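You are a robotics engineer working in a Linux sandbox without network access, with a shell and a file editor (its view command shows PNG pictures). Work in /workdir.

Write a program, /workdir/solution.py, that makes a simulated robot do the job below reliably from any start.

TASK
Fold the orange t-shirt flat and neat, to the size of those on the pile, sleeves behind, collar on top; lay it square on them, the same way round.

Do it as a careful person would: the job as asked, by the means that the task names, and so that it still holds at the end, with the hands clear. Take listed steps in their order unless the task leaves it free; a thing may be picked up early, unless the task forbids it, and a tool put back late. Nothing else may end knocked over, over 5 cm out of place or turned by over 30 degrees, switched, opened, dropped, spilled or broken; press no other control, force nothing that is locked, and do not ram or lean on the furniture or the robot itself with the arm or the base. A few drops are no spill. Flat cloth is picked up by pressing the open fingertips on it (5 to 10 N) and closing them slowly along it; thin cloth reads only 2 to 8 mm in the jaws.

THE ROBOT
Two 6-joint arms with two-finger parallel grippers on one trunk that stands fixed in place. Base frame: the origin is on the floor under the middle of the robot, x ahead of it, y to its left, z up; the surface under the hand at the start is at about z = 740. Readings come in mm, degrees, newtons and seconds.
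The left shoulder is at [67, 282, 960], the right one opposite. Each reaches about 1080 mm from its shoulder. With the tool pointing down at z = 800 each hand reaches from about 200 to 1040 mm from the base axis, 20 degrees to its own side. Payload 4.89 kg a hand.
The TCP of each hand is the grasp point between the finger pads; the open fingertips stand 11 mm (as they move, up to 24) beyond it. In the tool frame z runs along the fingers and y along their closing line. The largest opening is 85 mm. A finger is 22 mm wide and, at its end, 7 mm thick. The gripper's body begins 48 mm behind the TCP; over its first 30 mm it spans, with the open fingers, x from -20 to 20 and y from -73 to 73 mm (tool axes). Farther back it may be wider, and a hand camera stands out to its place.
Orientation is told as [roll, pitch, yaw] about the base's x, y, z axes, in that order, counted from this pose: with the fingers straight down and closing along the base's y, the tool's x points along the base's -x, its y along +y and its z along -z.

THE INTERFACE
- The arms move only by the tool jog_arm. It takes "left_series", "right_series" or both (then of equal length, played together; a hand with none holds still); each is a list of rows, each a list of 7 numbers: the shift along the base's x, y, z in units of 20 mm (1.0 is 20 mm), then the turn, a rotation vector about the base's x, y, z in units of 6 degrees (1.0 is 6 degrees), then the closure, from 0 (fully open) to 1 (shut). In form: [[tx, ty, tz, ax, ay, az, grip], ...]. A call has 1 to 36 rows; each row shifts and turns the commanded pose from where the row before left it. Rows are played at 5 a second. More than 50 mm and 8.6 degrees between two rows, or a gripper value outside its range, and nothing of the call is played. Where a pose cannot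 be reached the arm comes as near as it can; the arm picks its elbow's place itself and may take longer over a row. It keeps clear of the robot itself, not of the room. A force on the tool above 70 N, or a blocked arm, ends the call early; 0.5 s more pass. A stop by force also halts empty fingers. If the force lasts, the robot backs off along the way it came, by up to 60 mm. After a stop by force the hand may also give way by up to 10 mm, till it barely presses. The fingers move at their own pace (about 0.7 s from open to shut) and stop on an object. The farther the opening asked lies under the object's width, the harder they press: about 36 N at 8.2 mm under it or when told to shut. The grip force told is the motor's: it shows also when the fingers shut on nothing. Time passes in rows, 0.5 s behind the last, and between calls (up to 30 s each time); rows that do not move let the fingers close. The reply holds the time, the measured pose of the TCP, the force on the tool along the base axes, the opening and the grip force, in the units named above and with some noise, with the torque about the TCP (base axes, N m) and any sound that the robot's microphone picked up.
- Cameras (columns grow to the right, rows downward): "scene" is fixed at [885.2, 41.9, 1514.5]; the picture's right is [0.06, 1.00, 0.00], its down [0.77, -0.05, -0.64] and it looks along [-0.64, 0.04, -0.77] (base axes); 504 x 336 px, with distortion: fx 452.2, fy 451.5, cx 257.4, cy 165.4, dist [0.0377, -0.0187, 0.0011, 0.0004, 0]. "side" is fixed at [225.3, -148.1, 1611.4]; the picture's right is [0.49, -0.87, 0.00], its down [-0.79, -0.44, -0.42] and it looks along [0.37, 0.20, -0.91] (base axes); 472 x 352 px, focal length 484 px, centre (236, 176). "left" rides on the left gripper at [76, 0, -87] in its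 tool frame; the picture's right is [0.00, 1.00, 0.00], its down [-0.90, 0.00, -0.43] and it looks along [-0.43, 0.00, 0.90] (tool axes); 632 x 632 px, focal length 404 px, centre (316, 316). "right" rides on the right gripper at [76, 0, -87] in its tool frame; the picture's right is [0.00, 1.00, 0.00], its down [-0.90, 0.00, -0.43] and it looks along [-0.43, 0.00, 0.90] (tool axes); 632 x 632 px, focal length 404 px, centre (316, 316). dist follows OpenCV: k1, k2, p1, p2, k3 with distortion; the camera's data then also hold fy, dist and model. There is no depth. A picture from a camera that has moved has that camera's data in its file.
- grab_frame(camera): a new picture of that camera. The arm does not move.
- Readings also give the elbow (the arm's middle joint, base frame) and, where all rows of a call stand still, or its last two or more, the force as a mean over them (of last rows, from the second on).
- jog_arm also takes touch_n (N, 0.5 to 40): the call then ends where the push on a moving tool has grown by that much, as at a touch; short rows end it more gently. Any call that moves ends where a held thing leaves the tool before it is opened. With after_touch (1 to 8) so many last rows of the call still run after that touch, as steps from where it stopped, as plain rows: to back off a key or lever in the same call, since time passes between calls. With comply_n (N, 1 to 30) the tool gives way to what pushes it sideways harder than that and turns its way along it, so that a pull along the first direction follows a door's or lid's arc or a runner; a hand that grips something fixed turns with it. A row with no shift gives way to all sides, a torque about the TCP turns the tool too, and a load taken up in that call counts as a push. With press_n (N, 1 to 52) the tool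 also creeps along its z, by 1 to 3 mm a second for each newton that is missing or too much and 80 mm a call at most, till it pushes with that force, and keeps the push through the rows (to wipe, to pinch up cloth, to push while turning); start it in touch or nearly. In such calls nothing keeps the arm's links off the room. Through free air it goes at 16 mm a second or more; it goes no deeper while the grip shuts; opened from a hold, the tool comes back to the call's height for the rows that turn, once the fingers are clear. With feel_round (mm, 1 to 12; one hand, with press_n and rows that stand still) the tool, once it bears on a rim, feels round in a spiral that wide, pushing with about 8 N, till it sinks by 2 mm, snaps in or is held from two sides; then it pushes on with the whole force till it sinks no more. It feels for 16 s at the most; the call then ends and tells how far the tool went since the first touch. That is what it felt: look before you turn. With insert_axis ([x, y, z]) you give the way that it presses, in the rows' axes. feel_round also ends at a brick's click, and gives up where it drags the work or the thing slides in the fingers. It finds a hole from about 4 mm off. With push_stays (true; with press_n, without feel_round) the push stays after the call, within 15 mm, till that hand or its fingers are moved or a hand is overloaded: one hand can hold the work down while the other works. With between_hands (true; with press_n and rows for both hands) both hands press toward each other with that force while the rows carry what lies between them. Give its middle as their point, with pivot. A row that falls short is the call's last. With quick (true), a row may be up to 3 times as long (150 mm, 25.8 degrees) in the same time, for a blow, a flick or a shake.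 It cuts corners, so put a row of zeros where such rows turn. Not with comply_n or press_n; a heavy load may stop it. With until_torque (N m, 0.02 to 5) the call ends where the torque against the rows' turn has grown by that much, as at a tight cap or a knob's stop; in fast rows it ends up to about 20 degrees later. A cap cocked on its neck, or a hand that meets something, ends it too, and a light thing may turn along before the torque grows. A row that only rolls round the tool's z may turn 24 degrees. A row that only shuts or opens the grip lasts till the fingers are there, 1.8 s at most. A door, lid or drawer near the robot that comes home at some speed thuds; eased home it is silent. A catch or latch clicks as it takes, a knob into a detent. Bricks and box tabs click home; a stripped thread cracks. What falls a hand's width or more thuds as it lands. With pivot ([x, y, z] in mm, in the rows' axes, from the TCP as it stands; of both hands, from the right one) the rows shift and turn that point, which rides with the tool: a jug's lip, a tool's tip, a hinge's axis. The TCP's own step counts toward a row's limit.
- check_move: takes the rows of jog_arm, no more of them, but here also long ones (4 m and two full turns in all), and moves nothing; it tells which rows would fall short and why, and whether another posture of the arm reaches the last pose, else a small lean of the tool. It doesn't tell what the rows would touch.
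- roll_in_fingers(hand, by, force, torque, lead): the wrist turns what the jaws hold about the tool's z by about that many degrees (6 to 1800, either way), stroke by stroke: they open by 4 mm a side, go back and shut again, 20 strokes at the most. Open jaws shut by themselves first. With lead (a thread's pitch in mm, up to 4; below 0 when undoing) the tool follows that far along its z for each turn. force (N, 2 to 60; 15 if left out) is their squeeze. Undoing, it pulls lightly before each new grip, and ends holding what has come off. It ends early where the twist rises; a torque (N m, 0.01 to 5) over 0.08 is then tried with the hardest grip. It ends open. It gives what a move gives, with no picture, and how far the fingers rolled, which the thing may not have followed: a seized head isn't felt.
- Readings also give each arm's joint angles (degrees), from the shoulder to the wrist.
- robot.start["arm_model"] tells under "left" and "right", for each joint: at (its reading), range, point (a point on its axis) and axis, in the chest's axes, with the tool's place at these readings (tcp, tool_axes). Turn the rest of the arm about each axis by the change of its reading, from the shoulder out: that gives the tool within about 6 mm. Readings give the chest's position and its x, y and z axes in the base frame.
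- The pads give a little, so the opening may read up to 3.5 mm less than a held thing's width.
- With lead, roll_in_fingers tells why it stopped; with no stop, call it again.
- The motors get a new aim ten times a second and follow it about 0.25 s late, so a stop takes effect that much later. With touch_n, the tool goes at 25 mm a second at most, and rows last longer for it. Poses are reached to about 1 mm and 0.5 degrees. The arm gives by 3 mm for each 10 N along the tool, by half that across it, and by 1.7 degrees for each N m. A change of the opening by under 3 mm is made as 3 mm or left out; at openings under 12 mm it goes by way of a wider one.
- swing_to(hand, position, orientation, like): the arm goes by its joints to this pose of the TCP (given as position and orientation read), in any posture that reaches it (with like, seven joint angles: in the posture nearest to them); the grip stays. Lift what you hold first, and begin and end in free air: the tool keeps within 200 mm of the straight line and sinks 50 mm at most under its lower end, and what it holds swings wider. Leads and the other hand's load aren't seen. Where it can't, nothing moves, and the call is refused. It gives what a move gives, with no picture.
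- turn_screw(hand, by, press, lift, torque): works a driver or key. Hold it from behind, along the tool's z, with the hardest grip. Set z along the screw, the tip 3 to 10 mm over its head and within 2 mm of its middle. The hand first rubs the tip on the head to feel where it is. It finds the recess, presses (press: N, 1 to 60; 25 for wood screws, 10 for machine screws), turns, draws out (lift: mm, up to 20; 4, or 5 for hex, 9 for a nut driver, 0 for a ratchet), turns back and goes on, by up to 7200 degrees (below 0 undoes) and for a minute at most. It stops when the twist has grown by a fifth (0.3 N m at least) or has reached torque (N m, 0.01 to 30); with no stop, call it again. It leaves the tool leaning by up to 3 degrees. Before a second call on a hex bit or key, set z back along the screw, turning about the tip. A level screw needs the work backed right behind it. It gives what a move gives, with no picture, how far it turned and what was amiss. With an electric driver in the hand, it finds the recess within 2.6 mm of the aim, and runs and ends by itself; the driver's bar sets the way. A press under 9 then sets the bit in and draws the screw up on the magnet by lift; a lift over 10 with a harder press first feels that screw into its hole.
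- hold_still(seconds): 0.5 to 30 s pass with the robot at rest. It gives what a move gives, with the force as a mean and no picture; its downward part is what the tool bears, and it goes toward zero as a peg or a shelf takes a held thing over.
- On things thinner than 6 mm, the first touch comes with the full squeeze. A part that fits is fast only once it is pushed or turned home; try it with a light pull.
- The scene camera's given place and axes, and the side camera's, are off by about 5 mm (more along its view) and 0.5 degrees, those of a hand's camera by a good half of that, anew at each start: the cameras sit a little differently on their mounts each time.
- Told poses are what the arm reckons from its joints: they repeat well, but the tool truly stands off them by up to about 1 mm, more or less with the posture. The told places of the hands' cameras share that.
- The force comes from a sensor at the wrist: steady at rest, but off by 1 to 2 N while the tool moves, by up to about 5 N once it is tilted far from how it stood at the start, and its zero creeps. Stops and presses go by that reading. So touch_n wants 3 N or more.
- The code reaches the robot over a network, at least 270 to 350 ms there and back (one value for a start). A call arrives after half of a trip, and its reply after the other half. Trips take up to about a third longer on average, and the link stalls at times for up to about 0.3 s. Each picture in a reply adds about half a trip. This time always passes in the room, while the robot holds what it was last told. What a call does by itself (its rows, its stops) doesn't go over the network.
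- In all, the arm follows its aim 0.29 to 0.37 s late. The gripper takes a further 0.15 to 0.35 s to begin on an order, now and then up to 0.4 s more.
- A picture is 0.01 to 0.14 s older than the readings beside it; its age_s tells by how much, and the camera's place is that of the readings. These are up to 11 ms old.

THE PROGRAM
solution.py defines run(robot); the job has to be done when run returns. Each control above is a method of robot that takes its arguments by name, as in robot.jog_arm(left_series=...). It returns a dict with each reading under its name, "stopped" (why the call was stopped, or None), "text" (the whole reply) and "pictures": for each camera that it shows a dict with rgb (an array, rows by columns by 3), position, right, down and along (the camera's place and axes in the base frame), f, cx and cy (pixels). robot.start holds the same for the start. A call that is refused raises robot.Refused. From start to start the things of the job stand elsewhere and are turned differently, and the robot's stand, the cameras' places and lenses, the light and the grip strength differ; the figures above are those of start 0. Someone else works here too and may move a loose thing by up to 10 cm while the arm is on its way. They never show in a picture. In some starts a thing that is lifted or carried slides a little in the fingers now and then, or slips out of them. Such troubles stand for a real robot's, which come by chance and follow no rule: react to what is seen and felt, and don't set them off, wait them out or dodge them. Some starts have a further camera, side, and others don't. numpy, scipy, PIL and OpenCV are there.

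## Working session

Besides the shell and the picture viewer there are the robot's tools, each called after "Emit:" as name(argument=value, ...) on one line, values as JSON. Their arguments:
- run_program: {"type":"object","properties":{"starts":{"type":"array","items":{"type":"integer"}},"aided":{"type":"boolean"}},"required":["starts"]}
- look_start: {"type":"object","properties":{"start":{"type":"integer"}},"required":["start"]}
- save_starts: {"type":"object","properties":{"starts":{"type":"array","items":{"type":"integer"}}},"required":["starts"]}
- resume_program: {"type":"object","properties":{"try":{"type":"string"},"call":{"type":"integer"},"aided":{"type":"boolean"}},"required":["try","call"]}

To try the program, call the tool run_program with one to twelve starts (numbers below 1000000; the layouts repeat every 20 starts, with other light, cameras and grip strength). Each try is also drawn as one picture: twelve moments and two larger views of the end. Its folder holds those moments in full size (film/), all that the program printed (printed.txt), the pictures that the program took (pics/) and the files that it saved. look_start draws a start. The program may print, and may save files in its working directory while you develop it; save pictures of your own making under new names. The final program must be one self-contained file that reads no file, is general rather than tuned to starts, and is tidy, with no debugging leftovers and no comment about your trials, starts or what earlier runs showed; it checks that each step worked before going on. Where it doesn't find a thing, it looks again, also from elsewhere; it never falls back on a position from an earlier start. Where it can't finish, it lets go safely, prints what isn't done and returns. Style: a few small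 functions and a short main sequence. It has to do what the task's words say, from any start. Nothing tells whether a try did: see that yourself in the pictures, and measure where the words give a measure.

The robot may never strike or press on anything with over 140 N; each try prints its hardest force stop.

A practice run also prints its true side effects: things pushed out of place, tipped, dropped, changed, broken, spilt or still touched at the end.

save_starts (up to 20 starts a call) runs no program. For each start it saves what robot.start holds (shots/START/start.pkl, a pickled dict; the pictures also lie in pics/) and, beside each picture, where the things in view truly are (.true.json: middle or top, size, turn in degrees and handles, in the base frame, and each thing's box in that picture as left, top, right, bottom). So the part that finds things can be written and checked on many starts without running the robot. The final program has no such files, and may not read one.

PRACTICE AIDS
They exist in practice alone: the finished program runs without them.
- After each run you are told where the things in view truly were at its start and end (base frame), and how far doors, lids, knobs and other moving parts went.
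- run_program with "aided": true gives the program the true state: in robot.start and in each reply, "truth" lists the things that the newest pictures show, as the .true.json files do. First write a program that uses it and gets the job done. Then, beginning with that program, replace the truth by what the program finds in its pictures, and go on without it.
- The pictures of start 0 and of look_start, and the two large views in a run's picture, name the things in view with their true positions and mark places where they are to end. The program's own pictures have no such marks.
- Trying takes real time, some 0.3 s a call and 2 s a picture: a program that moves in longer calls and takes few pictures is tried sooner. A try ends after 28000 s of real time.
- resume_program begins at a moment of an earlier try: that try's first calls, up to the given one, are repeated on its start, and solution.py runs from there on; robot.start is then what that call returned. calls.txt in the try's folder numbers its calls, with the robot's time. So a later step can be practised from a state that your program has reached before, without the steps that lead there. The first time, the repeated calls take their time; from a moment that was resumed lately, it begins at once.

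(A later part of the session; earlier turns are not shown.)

View /workdir/pics/m.png

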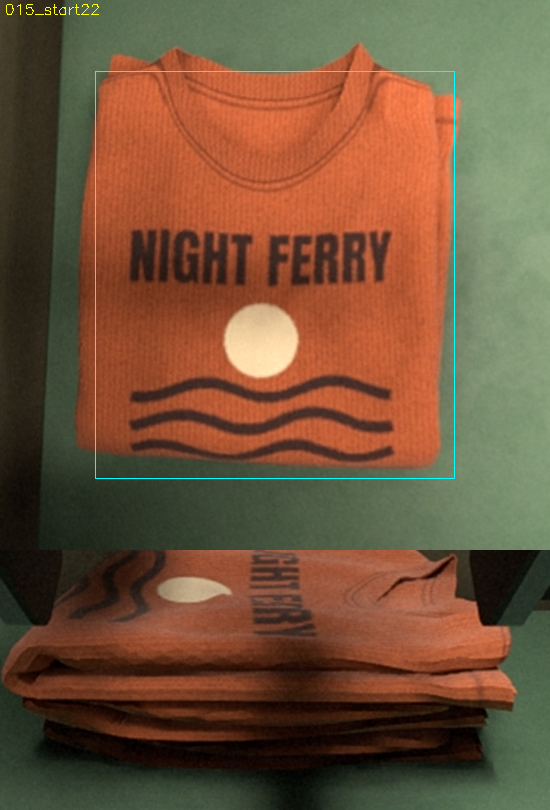

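```bash
cd /workdir && ls && ls dev && cat dev/main.py
```

```text
dev
pics
runs
shots
solution.py
start0
summ.py
e1.py
e2.py
e3.py
e4.py
e5.py
e6.py
fin.py
hook.py
k1.py
k2.py
kin.py
lib.py
main.py
mock.py
mock_seq.py
mont.py
omont.py
part2.py
rep.sh
s1.py
sides.py
t1.py
t2.py
t2r.py
t3.py
vis.py
"""Fold the orange t-shirt, which lies face down, and lay it face up on the pile.

Lengths are in mm and angles in degrees. In a garment's frame, u runs towards
the collar, v to the left of that and z up from what the garment lies on.
"""
import cv2
import numpy as np
from scipy.spatial.transform import Rotation

SIDE = {"left": 1, "right": -1}
TABLE_Z = 740
OPEN = 85
SHOULDER = np.array([67, 282])
REACH = 810  # from the shoulder, with the fingers straight down on the table
CAMERA_ON_HAND = np.array([-76, 0, 87])
SEARCH_SPOTS = [(520, 0), (520, 250), (520, -250), (680, 200), (680, -200)]
TRIES = 3
TOLERANCE = 25


class Failed(Exception):
    """A step of the job did not work."""


# ---------------------------------------------------------------- geometry

def rotation(roll=0, pitch=0, yaw=0):
    return Rotation.from_euler("xyz", [roll, pitch, yaw], degrees=True)


def wrap(angle, period=360):
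    return (angle + period / 2) % period - period / 2


def bearing(vector):
    return np.degrees(np.arctan2(vector[..., 1], vector[..., 0]))


class Frame:
    """A place and a heading on a level surface."""

    def __init__(self, place, heading=0, level=TABLE_Z):
        self.origin, self.heading = np.array([place[0], place[1], level], float), heading
        self.axes = rotation(yaw=heading)

    def at(self, u, v, z=0):
        return self.origin + self.axes.apply([u, v, z])

    def moved(self, u=0, v=0, turn=0):
        return Frame(self.at(u, v), self.heading + turn, self.origin[2])

    def local(self, points):
        return self.axes.inv().apply(points - self.origin)[..., :2]

    def tips(self, u, v, z, opening, yaw=0, lean=0, tilt=0):
        """The hand's pose with its fingertips here, the wrist leaning to -v and tilted to +u."""
        turn = self.axes * rotation(lean, tilt) * rotation(yaw=yaw)
        beyond_tcp = np.sqrt(57 ** 2 - (opening / 2 - 5.7) ** 2) - 33  # the fingers swing on links
        return self.at(u, v, z) + turn.apply([0, 0, beyond_tcp]), turn, opening


# ------------------------------------------------------------------ motion

class Arms:
    """Moves the hands. A step maps each hand that moves to (position, rotation, opening)."""

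    def __init__(self, robot):
        self.robot, self.state = robot, robot.start
        self.opening = dict.fromkeys(SIDE, OPEN)

    def pose(self, hand):
        return (np.array(self.state[hand + "_position"], float),
                rotation(*self.state[hand + "_orientation"]), self.opening[hand])

    def distance_to(self, step):
        return max(np.linalg.norm(self.pose(hand)[0] - step[hand][0]) for hand in step)

    def shifted(self, hands, shift, opening):
        """The step that takes these hands by the shift from where they are."""
        return {hand: (self.pose(hand)[0] + shift, self.pose(hand)[1], opening) for hand in hands}

    def rows(self, steps, stride):
        now = {hand: self.pose(hand) for hand in steps[0]}
        rows = {hand: [] for hand in now}
        for step in steps:
            shift = {h: step[h][0] - now[h][0] for h in now}
            turn = {h: (step[h][1] * now[h][1].inv()).as_rotvec(degrees=True) for h in now}
            count = 1 + int(max(max(np.linalg.norm(shift[h]) / stride, np.linalg.norm(turn[h]) / 8) for h in now))
            for h in now:
                row = np.r_[shift[h] / 20 / count, turn[h] / 6 / count, 1 - step[h][2] / OPEN]
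                rows[h] += [row.tolist()] * count
            now = step
        return rows

    def move(self, steps, stride=40, **options):
        """Go through the steps; tell whether the hands got to the last one."""
        rows = self.rows(steps, stride)
        for first in range(0, max(map(len, rows.values())), 36):
            part = {hand: rows[hand][first:first + 36] for hand in rows}
            self.state = self.robot.jog_arm(**{hand + "_series": part[hand] for hand in part}, **options)
            self.opening.update({hand: OPEN * (1 - part[hand][-1][6]) for hand in part})
            if self.state["stopped"]:
                return False
        return self.distance_to(steps[-1]) < 25

    def go(self, steps, stride=40, **options):
        if not self.move(steps, stride, **options):
            raise Failed("a move fell short (%s)" % (self.state["stopped"] or "out of reach"))

    @staticmethod
    def aside(step):
        """The same poses drawn up and apart, each hand to its own side."""
        return {hand: (np.array([place[0], 260 * SIDE[hand], TABLE_Z + 250]), turn, opening)
                for hand, (place, turn, opening) in step.items()}

    def approach(self, step):
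        """From the parked pose, come down on the step from above."""
        above = {hand: (place + [0, 0, 70], turn, opening) for hand, (place, turn, opening) in step.items()}
        self.go([self.aside(step), above, step])

    def park(self):
        now = {hand: self.pose(hand) for hand in SIDE}
        raised = {hand: (np.r_[place[:2], max(place[2], TABLE_Z + 150)], turn, opening)
                  for hand, (place, turn, opening) in now.items()}
        home = {hand: (np.array([450, 0, 0]), rotation(), OPEN) for hand in SIDE}
        self.go([raised, self.aside(now), self.aside(home)])

    def holding(self, hands, thickness=1):
        return all(self.state[hand + "_width"] > thickness for hand in hands)


# ------------------------------------------------------------------ vision

def onto_level(picture, pixels, level):
    """Where the rays through these pixels meet a level plane."""
    slopes = (np.atleast_2d(pixels) + 0.5 - [picture["cx"], picture["cy"]]) / picture["f"]
    rays = picture["along"] + slopes @ np.array([picture["right"], picture["down"]])
    return picture["position"] + rays * (level - picture["position"][2]) / rays[:, 2:]


def free_view(picture, tcp, turn):
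    """The mask of what is neither at the picture's rim nor behind the open fingers."""
    free = np.zeros(picture["rgb"].shape[:2], bool)
    free[2:-2, 2:-2] = True
    for side in (-1, 1):
        ray = tcp + turn.apply([-12, 41 * side, -12]) - picture["position"]
        ray *= picture["f"] / (ray @ picture["along"])
        column, row = int(picture["cx"] + ray @ picture["right"]), int(picture["cy"] + ray @ picture["down"])
        free[row - 8:, column - 20 * side::side] = False
    return free


class Patch:
    """An orange region of a picture, laid onto a level plane, with the box that fits its edges."""

    def __init__(self, picture, orange, pixels, level, heading):
        self.camera, self.hand_turn = picture["position"], picture["hand_turn"]
        self.whole = picture["free"][pixels[:, 1], pixels[:, 0]].all()
        self.outline = onto_level(picture, pixels, level)
        moments = cv2.moments(self.outline[:, :2].astype(np.float32))
        self.area = moments["m00"]
        self.centre = np.array([moments["m10"] / self.area, moments["m01"] / self.area, level])
        printed = np.argwhere(cv2.fillPoly(np.zeros_like(orange), [pixels], 1) > orange)[:, ::-1]
        has_motif = len(printed) > 0.015 * cv2.contourArea(pixels)
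        self.motif = onto_level(picture, printed, level).mean(axis=0) if has_motif else None
        self.fit_box(heading)

    def fit_box(self, rough_heading):
        """Square the box with the outline's straight stretches, as near to this heading as that allows."""
        chords = bearing(np.roll(self.outline, len(self.outline) // 16, axis=0) - self.outline)
        headings = rough_heading + np.arange(-45, 45, 0.25)
        votes = np.exp(-(wrap(chords - headings[:, None], 90) / 6) ** 2).sum(axis=1)
        frame = Frame(self.centre, headings[votes.argmax()])
        points = frame.local(self.outline)
        self.frame = frame.moved(*(points.min(axis=0) + points.max(axis=0)) / 2)
        self.length, self.width = np.ptp(points, axis=0)

    def edge(self, frame, v):
        """The least u that the cloth has at this v of the frame."""
        points = frame.local(self.outline)
        off = abs(points[:, 1] - v)
        return points[off < off.min() + 4, 0].min()


class Eye:
    """Finds garments with the hand cameras; begins and ends each look with the hands parked."""

    def __init__(self, arms):
        self.arms = arms
        self.mount_error = {hand: np.zeros(3) for hand in SIDE}

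    @staticmethod
    def hand_for(frame):
        return "left" if frame.origin[1] > -100 else "right"

    def look(self, frame, level, close=False, yaw=0, shift=(0, 0, 0)):
        """The garments seen from high over the frame, or from closer and straight above it."""
        hand = self.hand_for(frame)
        turn = rotation(0, 11, -90 * SIDE[hand]) if close else rotation(0, 5, -yaw * SIDE[hand])
        camera = Frame(frame.origin + shift, yaw).at(*((0, 0, 460) if close else (-95, 0, 640)))
        self.arms.move([{hand: (camera - turn.apply(CAMERA_ON_HAND), turn, OPEN)}] * 4)
        picture = dict(self.arms.robot.grab_frame(camera=hand)["pictures"][hand])
        tcp, turn, _ = self.arms.pose(hand)
        picture.update(free=free_view(picture, tcp, turn), hand_turn=turn,
                       position=picture["position"] + turn.apply(self.mount_error[hand]))
        self.arms.park()
        red, green, _ = cv2.split(cv2.GaussianBlur(picture["rgb"].astype(np.float32), (3, 3), 0))
        orange = ((red > 1.4 * green) & (red > green + 20)).astype(np.uint8)
        contours, _ = cv2.findContours(orange, cv2.RETR_EXTERNAL, cv2.CHAIN_APPROX_NONE)
        return [Patch(picture, orange, contour[:, 0], level, frame.heading)
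                for contour in contours if cv2.contourArea(contour) > 1500]

    def find(self, frame, level=TABLE_Z + 3, **view):
        """The garment at or near the frame, seen whole; looks again from elsewhere if need be."""
        aim = frame
        for u, v in [(80, 0), (-80, 0), (0, -80), (0, 0)]:
            near = [p for p in self.look(aim, level, **view) if np.linalg.norm(frame.local(p.centre)) < 170]
            patch = max(near, key=lambda p: p.area, default=None)
            if patch and patch.whole:
                return patch
            aim = patch.frame if patch else frame.moved(u, v)
        raise Failed("no whole garment is seen near x = %.0f, y = %.0f" % tuple(frame.origin[:2]))

    def calibrate(self, shirt):
        """Find how far the camera sits off its told place: the shirt must show in one place from all sides."""
        equations, places = [], []
        for view in ({"yaw": 177}, {"shift": (0, 110, 0)}, {"shift": (0, -40, 0)}):
            patch = self.find(shirt.frame, **view)
            ray = patch.centre - patch.camera
            effect = np.c_[np.eye(2), -ray[:2] / ray[2]] @ patch.hand_turn.as_matrix()
            equations.append(np.c_[np.eye(2), -effect])
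            places.append(patch.centre[:2])
        solution = np.linalg.lstsq(np.vstack(equations), np.hstack(places), rcond=None)[0]
        if np.linalg.norm(solution[2:]) < 20:  # anything more means that the shirt was moved meanwhile
            self.mount_error[self.hand_for(shirt.frame)] += solution[2:]


def search(eye, what, fits):
    """Look over the table until a garment fits the description."""
    for spot in SEARCH_SPOTS:
        found = [patch for patch in eye.look(Frame(spot), TABLE_Z) if fits(patch)]
        if found:
            return max(found, key=lambda patch: patch.area).frame
    raise Failed(what + " is nowhere to be seen")


def find_shirt(eye):
    """The spread shirt, headed to its collar: the hem is the one edge that runs along its box."""
    shirt = eye.find(search(eye, "a face-down t-shirt", lambda p: p.motif is None and p.area > 300 ** 2))
    eye.calibrate(shirt)
    shirt = eye.find(shirt.frame)
    turns = [shirt.frame.moved(turn=turn) for turn in (0, 90, 180, 270)]
    depths = [frame.local(shirt.outline)[:, 0] for frame in turns]
    shirt.fit_box(wrap(turns[np.argmax([np.sum(u < u.min() + 12) for u in depths])].heading))
    return shirt


def find_pile(eye):
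    """The pile's top shirt, headed from its motif to its collar, and the level of its top, by parallax."""
    frame = search(eye, "the pile", lambda p: p.motif is not None and p.area > 160 ** 2)
    frame = eye.find(frame.moved(v=-30 * np.sign(frame.origin[1])), close=True).frame
    first, second = (eye.find(frame, TABLE_Z, close=True, shift=(x, 0, 0)) for x in (-60, 60))
    if first.motif is None or second.motif is None:
        raise Failed("the pile's motif cannot be made out")
    base = second.camera - first.camera
    parallax = (first.motif - second.motif) @ base / (base @ base)
    top = TABLE_Z + (first.camera[2] - TABLE_Z) * parallax / (1 + parallax)
    return eye.find(Frame(frame.origin, bearing(first.centre - first.motif)), top - 10, close=True), top
```

```bash
cd /workdir && cat dev/part2.py && echo ------------- && cat dev/t3.py && echo ------------ && cat dev/t2.py && echo ---------- && cat dev/t2r.py && echo -------- && cat dev/hook.py
```

```text
# ---------------------------------------------------------- handling cloth

def sides_of(frame):
    """The side of the frame that each hand works on."""
    return {hand: side if abs(wrap(frame.heading)) <= 90 else -side for hand, side in SIDE.items()}


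def pinch(arms, step, thickness):
    """Press the open fingertips on the cloth and close them slowly; tell whether all hold that much of it."""
    arms.approach(step)
    opening = arms.opening[next(iter(step))]
    arms.go([arms.shifted(step, 0, opening * part) for part in (1, 1, .8, .6, .4, .2, 0, 0)], press_n=6)
    return arms.holding(step, thickness)


def carry(arms, path):
    """Take the cloth along the path; if a hand loses it, lay it back where it came from."""
    if arms.move(path) and arms.holding(path[0]):
        return True
    arms.move(path[np.argmin([arms.distance_to(step) for step in path])::-1])
    return False


def let_go(arms, hands, frame, stroke, climb=0):
    """Open a little and stroke the pinched edge out flat, along the frame's u."""
    shifts = [(0, 0, max(climb, 0))] * 2 + [(stroke, 0, climb), (1.15 * stroke, 0, 50)]
    arms.go([arms.shifted(hands, frame.axes.apply(shift), 26) for shift in shifts], stride=20)
    arms.park()


def fold_over(arms, frame, grips, bite, rise, landing):
    """Fold the cloth's -u edge over in an arc; grips gives each hand's (edge's u, crease's u, v, yaw)."""
    opening = bite + 6
    drag = opening / 2 - 2  # the inner finger draws the whole garment along as it closes

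    def arc(part):
        step = {}
        for hand, (edge, crease, v, yaw) in grips.items():
            radius = crease - edge - bite
            u = crease - drag - (radius - 8 * part) * np.cos(np.pi * part)
            step[hand] = frame.tips(u, v, 4 + rise * radius * np.sin(np.pi * part) + (landing - 4) * part, 0, yaw)
        return step

    start = {hand: frame.tips(edge + bite - opening / 2, v, landing / 2, opening, yaw)
             for hand, (edge, _, v, yaw) in grips.items()}
    if pinch(arms, start, 1) and carry(arms, [arc(part) for part in np.linspace(0, 1, 16)[1:]]):
        let_go(arms, grips, frame, 50, climb=-3)
    else:
        let_go(arms, grips, frame, -50, climb=3)


def slide(arms, frame, spots, shift=(0, 0), turn=0, lean=0):
    """Press on the garment at each hand's (u, v, yaw), then shift and turn it as it lies."""
    def pressing(part):
        now = frame.moved(*np.multiply(shift, part), turn * part)
        return {hand: now.tips(u, v, 15, 40, yaw, lean) for hand, (u, v, yaw) in spots.items()}

    arms.approach(pressing(0))
    arms.go([arms.shifted(spots, 0, 40)] * 2, press_n=5)
    count = 2 + int(max(np.linalg.norm(shift) / 12, abs(turn) / 6))
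    path = [pressing(part) for part in np.linspace(0, 1, count)[1:]]
    arms.go([{hand: (np.r_[place[:2], arms.pose(hand)[0][2]], *rest) for hand, (place, *rest) in step.items()}
             for step in path], press_n=5)
    arms.park()


# ------------------------------------------------------------------- steps

def fold_side(arms, eye, shirt, hand, width):
    """Fold the side that lies by this hand, with its sleeve, onto the back, leaving this width."""
    side = sides_of(shirt.frame)[hand]
    other = "left" if hand == "right" else "right"
    for attempt in range(TRIES):
        frame = shirt.frame.moved(turn=-90 * side)
        points = frame.local(shirt.outline)
        crease = shirt.width / 2 - width
        hem = side * (22 - shirt.length / 2)
        cuff = points[points[:, 0].argmin()]
        yaw = wrap(shirt.frame.heading, 180) - frame.heading
        grips = sorted([(shirt.edge(frame, hem), crease + 2, hem, yaw), (cuff[0], crease - 8, cuff[1] - 10 * side, yaw)],
                       key=lambda grip: frame.at(grip[0], grip[2])[0])
        fold_over(arms, frame, dict(zip((hand, other), grips)), 33 + 4 * attempt, rise=0.85, landing=14)
        shirt = eye.find(shirt.frame)
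        log('SIDE', hand, I(shirt.frame.origin), shirt.frame.heading, '%.0f x %.0f want %.0f' % (shirt.length, shirt.width, width))
        if abs(shirt.width - width) < TOLERANCE:
            return shirt
    raise Failed("the %s side is not folded in" % hand)


def draw_closer(arms, eye, shirt, hand):
    """Draw the half-folded shirt to this hand's side, by its fold, until the hand reaches the other sleeve."""
    side = sides_of(shirt.frame)[hand]
    other = "left" if hand == "right" else "right"
    for _ in range(TRIES):
        cuff = shirt.outline[(side * shirt.frame.local(shirt.outline)[:, 1]).argmin()]
        ahead, across = abs(cuff[:2] - SHOULDER * [1, SIDE[hand]])
        excess = across - np.sqrt(max(REACH ** 2 - ahead ** 2, 0))
        log('EXCESS', excess)
        if excess < 10:
            return shirt
        yaw = wrap(shirt.frame.heading, 180) - shirt.frame.heading
        u, v = side * SIDE[hand] * (shirt.length / 2 - 80), side * (shirt.width / 2 - 40)
        slide(arms, shirt.frame.moved(-12), {hand: (-u, v, yaw), other: (u, v, yaw)}, (0, side * min(excess + 10, 170)))
        shirt = eye.find(shirt.frame.moved(v=side * excess))
    raise Failed("the second sleeve stays out of reach")


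def fold_across(arms, eye, strip, length):
    """Fold the hem up onto the shoulders, leaving this length."""
    for attempt in range(TRIES):
        frame = strip.frame
        crease = strip.length / 2 - length - 8
        grips = {hand: (strip.edge(frame, 78 * side), crease, 78 * side, -90 * side)
                 for hand, side in sides_of(frame).items()}
        fold_over(arms, frame, grips, 41 + 4 * attempt, rise=0.55, landing=24)
        strip = eye.find(frame)
        log('CROSS', I(strip.frame.origin), strip.frame.heading, '%.0f x %.0f want %.0f' % (strip.length, strip.width, length))
        if abs(strip.length - length) < TOLERANCE:
            return strip
    raise Failed("the hem is not folded up")


def turn_round(arms, eye, pack, pile):
    """Turn the pack on the table until the hands can do the rest of the turn while they carry it."""
    for _ in range(TRIES):
        pack = eye.find(pack.frame, TABLE_Z + 12, close=True)
        log('PACK', I(pack.frame.origin), pack.frame.heading, '%.0f x %.0f' % (pack.length, pack.width))
        bias = 90 * np.sign(pile.centre[1] - pack.centre[1])
        turn = wrap(pile.frame.heading - pack.frame.heading - 180 - bias) + bias
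        if abs(turn) < 75:
            return pack
        sense = np.sign(turn)
        corners = {hand: (78 * side * sense, 68 * side, wrap(pack.frame.heading, 180) - pack.frame.heading - 60 * sense)
                   for hand, side in sides_of(pack.frame).items()}
        slide(arms, pack.frame.moved(-12), corners, turn=sense * min(abs(turn) - 60, 120))
        pack.frame = pack.frame.moved(turn=sense * min(abs(turn) - 60, 120))
    raise Failed("the folded shirt does not turn on the table")


def lay_on_pile(arms, pack, pile, top):
    """Lift the pack by its open end, stand its fold on the pile's and lay it down the other side up."""
    source, target = pack.frame.moved(turn=180), Frame(pile.frame.origin, pile.frame.heading, top)
    sides = sides_of(target)
    outer = Eye.hand_for(target)
    hang, opening = pack.length - 74, 58

    def hands(frame, u, z, opening=0, tilt=0):
        # The wrists lean away from the pile's outer side, which keeps that arm over the table.
        return {hand: frame.tips(u, 78 * side, z, opening, -90 * side, tilt=tilt,
                                 lean=sides[outer] * (16 if frame is target else 0 if hand == outer else 8))
                for hand, side in sides.items()}

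    grip = pack.length / 2 - hang - opening / 2
    lift = [hands(source, grip + hang * (1 - np.cos(t)), 5 + (hang + 15) * np.sin(t))
            for t in np.radians(np.arange(10, 71, 10))] + [hands(source, grip + 130, hang + 85)]
    fold = -pile.length / 2
    lay = [hands(target, fold, hang + 52, tilt=15), hands(target, fold, hang + 17, tilt=15)]
    lay += [hands(target, fold + (hang - 5) * np.sin(t), 29 + (hang - 25) * np.cos(t), tilt=15 * np.cos(t))
            for t in np.radians(np.arange(10, 91, 10))]
    if pinch(arms, hands(source, grip, 14, opening, tilt=-5), 3) and carry(arms, lift + lay):
        let_go(arms, SIDE, target, 60)
        return True
    let_go(arms, SIDE, source, -60, climb=3)
    return False


def run(robot):
    arms = Arms(robot)
    eye = Eye(arms)
    try:
        arms.park()
        shirt = find_shirt(eye)
        pile, top = find_pile(eye)
        log('PILE', pile.frame.origin.round(1), '%.1f' % pile.frame.heading, '%.0f x %.0f top %.1f' % (pile.length, pile.width, top))
        shirt = eye.find(shirt.frame)
        shirt = fold_side(arms, eye, shirt, "right", (shirt.width + pile.width) / 2)
        shirt = draw_closer(arms, eye, shirt, "right")
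        strip = fold_side(arms, eye, shirt, "left", pile.width)
        pack = fold_across(arms, eye, strip, max(pile.length, strip.length / 2))
        pack = turn_round(arms, eye, pack, pile)
        pile = eye.find(pile.frame, top - 10, close=True)
        lay_on_pile(arms, pack, pile, top)
        laid = eye.find(pile.frame, top + 20, close=True)
        log('LAID', pile.frame.local(laid.frame.origin).round(1), laid.frame.heading - pile.frame.heading, '%.0f x %.0f' % (laid.length, laid.width), laid.motif is not None)
    except Failed as failure:
        print("Not done:", failure)
-------------
def lay4(arms, pack, pile, top, bite=62, opening=60, dh=8, tmax=18, force=9, sweep=70, V=78, land=29, stages=1, full=True):
    source, target = pack.frame.moved(turn=180), Frame(pile.frame.origin, pile.frame.heading, top)
    sides = sides_of(target)
    outer = Eye.hand_for(target)
    hang = pack.length - bite
    def hands(frame, u, z, opening=0, tilt=0):
        return {hand: frame.tips(u, V * side, z, opening, -90 * side, tilt=tilt,
                                 lean=sides[outer] * (16 if frame is target else 0 if hand == outer else 5))
                for hand, side in sides.items()}
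    def pic(*c):
        for k in c: arms.robot.grab_frame(camera=k)
    grip = pack.length / 2 - hang
    def scoop(w, z=0):
        t=min(np.arcsin(dh/(w+7)),np.radians(tmax))
        return hands(source, grip-w/2*np.cos(t), z+dh-w/2*np.sin(t), w if w>12 else 0, -np.degrees(t))
    lift = [hands(source, grip + hang * (1 - np.cos(t)), 7 + (hang + 15) * np.sin(t), tilt=-tmax*(1-np.sin(t)))
            for t in np.radians(np.arange(10, 71, 10))] + [hands(source, grip + 0.74*hang, hang + 85)]
    fold = -pile.length / 2
    lay = [hands(target, fold, hang + 52, tilt=15), hands(target, fold, hang + 17, tilt=15)]
    lay += [hands(target, fold + (hang - 14) * np.sin(t), land + (hang - 34) * np.cos(t), tilt=15 * np.cos(t))
            for t in np.radians(np.arange(10, 91, 10))]
    arms.approach(scoop(opening,4))
    path=[scoop(opening,1)]*5+[scoop(w,1) for w in np.arange(opening-4,13,-4) for _ in (0,1)]+[scoop(8,1)]*3
    arms.go(path, press_n=force); arms.go([arms.shifted(SIDE,0,0)]*2)
    log('GRIP',arms.state['left_width'],arms.state['right_width']); pic('left','right')
    arms.go(lift[:3]); log('GRIP',arms.state['left_width'],arms.state['right_width']); pic('left','right')
    if not full: return
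    arms.go(lift[3:]); log('GRIP',arms.state['left_width'],arms.state['right_width']); pic('left','right')
    arms.go(lay); pic('left','right')
    let_go(arms, SIDE, target, sweep)
------------
def lay3(arms, pack, pile, top, inset=50, opening=50, tilt0=0, force=8, sweep=100, V=78, land=29, pics=True):
    source, target = pack.frame.moved(turn=180), Frame(pile.frame.origin, pile.frame.heading, top)
    sides = sides_of(target)
    outer = Eye.hand_for(target)
    hang = pack.length - inset - opening
    def hands(frame, u, z, opening=0, tilt=0):
        return {hand: frame.tips(u, V * side, z, opening, -90 * side, tilt=tilt,
                                 lean=sides[outer] * (16 if frame is target else 0 if hand == outer else 5))
                for hand, side in sides.items()}
    def pic(*c):
        if pics:
            for k in c: arms.robot.grab_frame(camera=k)
    grip = pack.length / 2 - hang - opening / 2
    lift = [hands(source, grip + hang * (1 - np.cos(t)), 7 + (hang + 15) * np.sin(t))
            for t in np.radians(np.arange(10, 71, 10))] + [hands(source, grip + 0.74*hang, hang + 85)]
    fold = -pile.length / 2
    lay = [hands(target, fold, hang + 52, tilt=15), hands(target, fold, hang + 17, tilt=15)]
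    lay += [hands(target, fold + (hang - 10) * np.sin(t), land + (hang - 30) * np.cos(t), tilt=15 * np.cos(t))
            for t in np.radians(np.arange(10, 91, 10))]
    step=hands(source, grip, 13, opening, tilt0)
    arms.approach(step)
    arms.go([arms.shifted(step, 0, opening * part) for part in (1, 1, .8, .6, .4, .2, 0, 0, 0)], press_n=force)
    log('GRIP',arms.state['left_width'],arms.state['right_width']); pic('left','right')
    arms.go(lift); log('GRIP',arms.state['left_width'],arms.state['right_width']); pic('left','right')
    arms.go(lay); pic('left','right')
    let_go(arms, SIDE, target, sweep)
def views(arms,eye,pile,top):
    laid = eye.find(pile.frame, top + 20, close=True)
    log('LAID', pile.frame.local(laid.frame.origin).round(1), laid.frame.heading - pile.frame.heading, '%.0f x %.0f' % (laid.length, laid.width), laid.motif is not None)
    R=rotation(0,-36,90); cam=pile.frame.at(0,-330,160)
    arms.move([{'right':(np.array([450,-100,980]),rotation(0,0,90),85)},{'right':(cam-R.apply(CAMERA_ON_HAND),R,85)}]); arms.robot.grab_frame(camera='right'); arms.park()
    return laid
----------
def run(robot):
    arms=Arms(robot); eye=Eye(arms); eye.mount_error['left']+=[5.7,1.3,8.4]; arms.park(); top=772.9
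    pile=eye.find(Frame((428,420),2),top-10,close=True)
    pack=eye.find(Frame((585,38),120),TABLE_Z+12,close=True)
    lay4(arms,pack,pile,top); views(arms,eye,pile,top)
--------


# ---- DEV HOOK
import time as _time, builtins as _b
def log(*a):
    with open('log.txt','a') as f: f.write(' '.join(map(str,a))+'\n')
def print(*a):
    log('PRINT',*a); _b.print(*a)
def I(v): return '('+' '.join('%.0f'%x for x in v)+')'
class _Spy:
    def __init__(s,r): s.r=r; s.start=r.start; s.Refused=r.Refused; s.n=0; s.t0=_time.time()
    def __getattr__(s,name):
        def f(**kw):
            L=getattr(s.r,name)(**kw); s.n+=1
            import inspect
            who='/'.join([x.function for x in inspect.stack()[1:9] if x.function not in('move','go','<module>','<lambda>','run','_run') and 'solution' in x.filename][:2])
            if name=='jog_arm':
                log('%d %s t=%.1f r=%.0f'%(s.n,who,L['t'],_time.time()-s.t0),' | '.join('%s %s %s F%s w%.1f g%.0f'%(h[0],I(L[h+'_position']),I(L[h+'_orientation']),I(L[h+'_ft_force']),L[h+'_width'],L[h+'_grasp_force']) for h in SIDE if h+'_series' in kw),('STOP '+L['stopped'][:120]) if L['stopped'] else '')
            elif name=='grab_frame':
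                T=[t for t in L.get('truth',None) or [] if t['name']=='orange t-shirt']
                log('%d %s pic %s'%(s.n,who,kw['camera']),*(['truth c',I(T[0]['centre']),'top',T[0]['top_z'],'own',*map(I,T[0]['own_corners']),'neck',I(T[0]['neck'])] if T else []))
            else: log('%d %s %s'%(s.n,name,L['text'][:200]))
            return L
        return f
_run=run
def run(robot): _run(_Spy(robot))
```

```bash
cd /workdir && cat dev/mock.py && echo ------------- && cat dev/mock_seq.py && echo ------------ && cat dev/rep.sh && echo ---------- && cat dev/fin.py && echo -------- && cat dev/mont.py && echo ------- && cat dev/omont.py
```

```text
"""offline: plays the program's rows through my kinematic model with a scripted eye"""
import sys,pickle; sys.path.insert(0,'dev')
import kin, numpy as np, inspect
src=open(sys.argv[1]).read().split('# ---- DEV HOOK')[0]
def log(*a):
    if a[0]=="EXCESS": print(*a)
def I(v): return ''
exec(src)
class Mock:
    Refused=RuntimeError
    def __init__(s,i):
        s.start=pickle.load(open(f'shots/{i}/start.pkl','rb')); s.Q=None; s.worst={}
        s.p={h:[np.array(s.start[h+'_position']),rotation(*s.start[h+'_orientation'])] for h in SIDE}
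    def jog_arm(s,**kw):
        hs=[h for h in SIDE if h+'_series' in kw]
        who='/'.join([x.function for x in inspect.stack()[1:8] if x.function not in('move','go','<module>','<lambda>','run')][:3])
        for k in range(len(kw[hs[0]+'_series'])):
            for h in hs:
                r=np.array(kw[h+'_series'][k]); assert np.linalg.norm(r[:3])<=2.5 and np.linalg.norm(r[3:6])*6<=8.6 and 0<=r[6]<=1
                s.p[h]=[s.p[h][0]+20*r[:3],Rotation.from_rotvec(6*r[3:6],degrees=True)*s.p[h][1]]
            s.Q,res=kin.report(s.p,s.Q,show=False)
            w=s.worst.setdefault(who,[999,0,0]); w[0]=min(w[0],res['gap']); w[1]=max(w[1],res['ymax']); w[2]=max(w[2],res['left'],res['right'])
        o={'stopped':None}
        for h in SIDE: o.update({h+'_position':s.p[h][0],h+'_orientation':s.p[h][1].as_euler('xyz',degrees=True),h+'_width':5,h+'_ft_force':[0,0,0]})
        return o
def patch(F,poly):
    P=[]
    for a,b in zip(poly,poly[1:]+poly[:1]):
        n=int(np.hypot(a[0]-b[0],a[1]-b[1]))+1
        P+=[F.at(*(np.array(a)+(np.array(b)-a)*t)) for t in np.linspace(0,1,n,endpoint=False)]
    p=Patch.__new__(Patch); p.outline=np.array(P); p.centre=p.outline.mean(0); p.motif=None; p.area=cv2.contourArea(p.outline[:,:2].astype('f4')); p.fit_box(F.heading); return p
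full=[(0,182),(290,182),(278,222),(378,281),(451,165),(500,58),(482,0)]; fol=[(0,106),(474,107),(500,58),(482,0)]
def shape(l,r): return l+[(u,-v) for u,v in r[::-1]]
box=lambda a,b:[(-a/2,b/2),(a/2,b/2),(a/2,-b/2),(-a/2,-b/2)]
class E:
    def __init__(s,*q): s.q=list(q)
    def find(s,*a,**k): return s.q.pop(0) if len(s.q)>1 else s.q[0]
exec(open('dev/mock_seq.py').read())
-------------
W={}
for i,off,pl in ((2,(0,0),(428,422,3)),(17,(0,0),(360,410,-1)),(4,(0,0),(390,402,12)),(6,(0,0),(362,366,5)),(12,(50,0),(419,415,-5)),(1,(50,100),(408,487,0)),(13,(0,50),(365,470,3))):
    R=Mock(i); arms=Arms(R); arms.park(); F=Frame((254.5+off[0],27+off[1]),3)
    pile=patch(Frame(pl,pl[2]),box(240,216))
    h=fold_side(arms,E(patch(F.moved(0,-17),shape(full,fol))),patch(F,shape(full,full)),'right',389)
    d={(0,0):0,(50,0):50,(0,50):60,(50,100):150}[off]; F=F.moved(0,-d)
    h=draw_closer(arms,E(patch(F.moved(0,-17),shape(full,fol))),h,'right')
    s=fold_side(arms,E(patch(F,shape(fol,fol))),h,'left',216)
    p=fold_across(arms,E(patch(F.moved(355),box(250,212))),s,250)
    p=turn_round(arms,E(p,patch(F.moved(343,0,120).moved(12),box(250,212))),p,pile)
    lay2(arms,p,pile,773,pics=False)
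    def nudge(): slide(arms,Frame(pl,pl[2],781),{h:(0,78*s,-90*s) for h,s in SIDE.items()},(10,10),-5,16)
    nudge()
    for k,w in R.worst.items(): W.setdefault(k,[]).append([w[0],w[1]-off[1],w[2]])
for k,w in W.items():
    w=np.array(w)
    if w[:,0].min()<60 or w[:,1].max()>540 or w[:,2].max()>1: print('%-42s gap'%k,w[:,0].round().astype(int),'ymax',w[:,1].round().astype(int),'short',w[:,2].round().astype(int))
------------
for d in runs/$1*; do echo "== $d"; grep -E '^[A-Z]|STOP' $d/log.txt | cut -c1-250; grep -E '^[0-9]+ (pinch|carry)' $d/log.txt | grep -oE ' (pinch|carry)|w[0-9.]+' | tr '\n' ' '; echo; grep truth $d/log.txt | tail -1 | sed 's/.*truth//'; done
----------
"""final views: rectified last close picture with the true pile outline, and the side view"""
import sys; sys.path.insert(0,'dev')
from vis import *
def truth(i):
    d={}
    for f in glob.glob(f'shots/{i%20}/pics/*.true.json'):
        for t in json.load(open(f))['things']: d[(t['name'],t['centre'][2])]=t
    return d[('folded orange t-shirt',771.0)]
def framed(p,c,h,z,half,s):
    U,V=np.meshgrid(np.arange(half,-half,-s),np.arange(half,-half,-s),indexing='ij'); a=np.radians(h)
    d=np.stack([c[0]+U*np.cos(a)-V*np.sin(a),c[1]+U*np.sin(a)+V*np.cos(a),np.full_like(U,z,dtype=float)],-1)-p['position']
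    k=d@p['along']; u=p['cx']+p['f']*(d@p['right'])/k; v=p['cy']+p['f']*(d@p['down'])/k
    return cv2.remap(p['rgb'],(u-.5).astype('f4'),(v-.5).astype('f4'),cv2.INTER_CUBIC)
def box(im,half,s):
    c=cv2.GaussianBlur(im,(3,3),0).astype(float); m=((c[...,0]>1.4*c[...,1])&(c[...,0]>c[...,1]+20)).astype('u1')
    k=min(cv2.findContours(m,cv2.RETR_EXTERNAL,cv2.CHAIN_APPROX_NONE)[0],key=lambda k:-cv2.contourArea(k))[:,0]
    u=half-k[:,1]*s; v=half-k[:,0]*s; return np.array([u.min(),u.max(),v.min(),v.max()])
if __name__=='__main__':
  ims=[]; half=165; s=float(sys.argv[3]) if len(sys.argv)>3 else .8; cols=int(sys.argv[2]); sides=[]
  for d in sorted(glob.glob(f'runs/{sys.argv[1]}*')):
    T=truth(int(d.split('start')[1])); c=np.array(T['centre'][:2]); h=T['yaw']+90
    fs=[f for f in sorted(glob.glob(f'{d}/pics/*_left.png')) if '/000_' not in f and np.linalg.norm(np.array(json.load(open(f[:-3]+'json'))['position'][:2])-c)<40]
    # the empty pile, seen by the same camera, fixes the camera's own error
    b0=box(framed(load(fs[0]),c,h,763,half,s),half,s); a=np.radians(h); du,dv=(b0[0]+b0[1])/2,(b0[2]+b0[3])/2
    c=c+[du*np.cos(a)-dv*np.sin(a),du*np.sin(a)+dv*np.cos(a)]; dz=437*((b0[1]-b0[0]+b0[3]-b0[2])/(240+216)-1)
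    im=framed(load(fs[-1]),c,h,793+dz,half,s); b=box(im,half,s); im=cv2.convertScaleAbs(im,alpha=190/np.percentile(im[...,0],80))
    print(d[5:],'size %.0f x %.0f'%(b[1]-b[0],b[3]-b[2]),'edges beyond pile: fold %.0f collar %.0f right %.0f left %.0f'%(-122-b[0],b[1]-122,-107.5-b[2],b[3]-107.5))
    cv2.rectangle(im,(int((half-107.5)/s),int((half-122)/s)),(int((half+107.5)/s),int((half+122)/s)),(0,255,255),1)
    cv2.putText(im,d[5:],(4,14),0,.5,(255,255,0)); ims.append(im)
    r=sorted(glob.glob(f'{d}/pics/*_right.png'))[-1]
    if r>fs[-1]: x=np.array(Image.open(r).convert('RGB'))[250:430,130:510][::-1,::-1]; sides.append(cv2.convertScaleAbs(cv2.resize(x,(im.shape[1],im.shape[1]*180//380),interpolation=cv2.INTER_CUBIC),alpha=1.3))
    else: sides.append(np.zeros((im.shape[1]*180//380,im.shape[1],3),'u1'))
  if any(x.any() for x in sides): ims=[np.vstack(x) for x in zip(ims,sides)]
  while len(ims)%cols: ims.append(ims[0]*0)
  Image.fromarray(np.vstack([np.hstack(ims[i:i+cols]) for i in range(0,len(ims),cols)])).save('pics/m.png')
--------
import sys,glob
from PIL import Image,ImageDraw
d=sys.argv[1]; cols=int(sys.argv[2]); w=int(sys.argv[3])
fs=[]
for a in sys.argv[4:]: fs+=sorted(glob.glob(f'runs/{d}*/pics/{a}*.png')) or sorted(glob.glob(f'runs/{d}*/{a}*.png'))
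if not sys.argv[4:]: fs=[f for f in sorted(glob.glob(f'runs/{d}*/pics/*.png')) if '/000_' not in f]
rows=(len(fs)+cols-1)//cols
M=Image.new('RGB',(cols*w,rows*w))
for i,f in enumerate(fs):
    im=Image.open(f).convert('RGB'); k=w/max(im.size); im=im.resize((int(im.width*k),int(im.height*k)),Image.LANCZOS)
    ImageDraw.Draw(im).text((3,3),f.split('/')[1][:14]+' '+f.split('/')[-1],fill='yellow'); M.paste(im,(i%cols*w,i//cols*w))
M.save('pics/m.png'); print(len(fs),M.size)
-------
import sys; sys.path.insert(0,'dev')
from vis import *
# usage: omont run cam index z x0 x1 y0 y1 scale cols
run,cam,idx=sys.argv[1],sys.argv[2],[int(i) for i in sys.argv[3].split(',')]; z,*B=map(float,sys.argv[4:9]); s=float(sys.argv[9]); cols=int(sys.argv[10])
ims=[]
for d in sorted(glob.glob(f'runs/{run}*')):
    fs=[f for f in sorted(glob.glob(f'{d}/pics/*_{cam}.png')) if '/000_' not in f]
    for i in idx:
        try: f=fs[i]
        except IndexError: continue
        im=grid(ortho(load(f),z,*B,s),*B,s); cv2.putText(im,d[5:]+' '+f.split('/')[-1],(30,im.shape[0]-6),0,.45,(255,255,0)); ims.append(im)
while len(ims)%cols: ims.append(ims[0]*0)
Image.fromarray(np.vstack([np.hstack(ims[i:i+cols]) for i in range(0,len(ims),cols)])).save('pics/m.png')
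```

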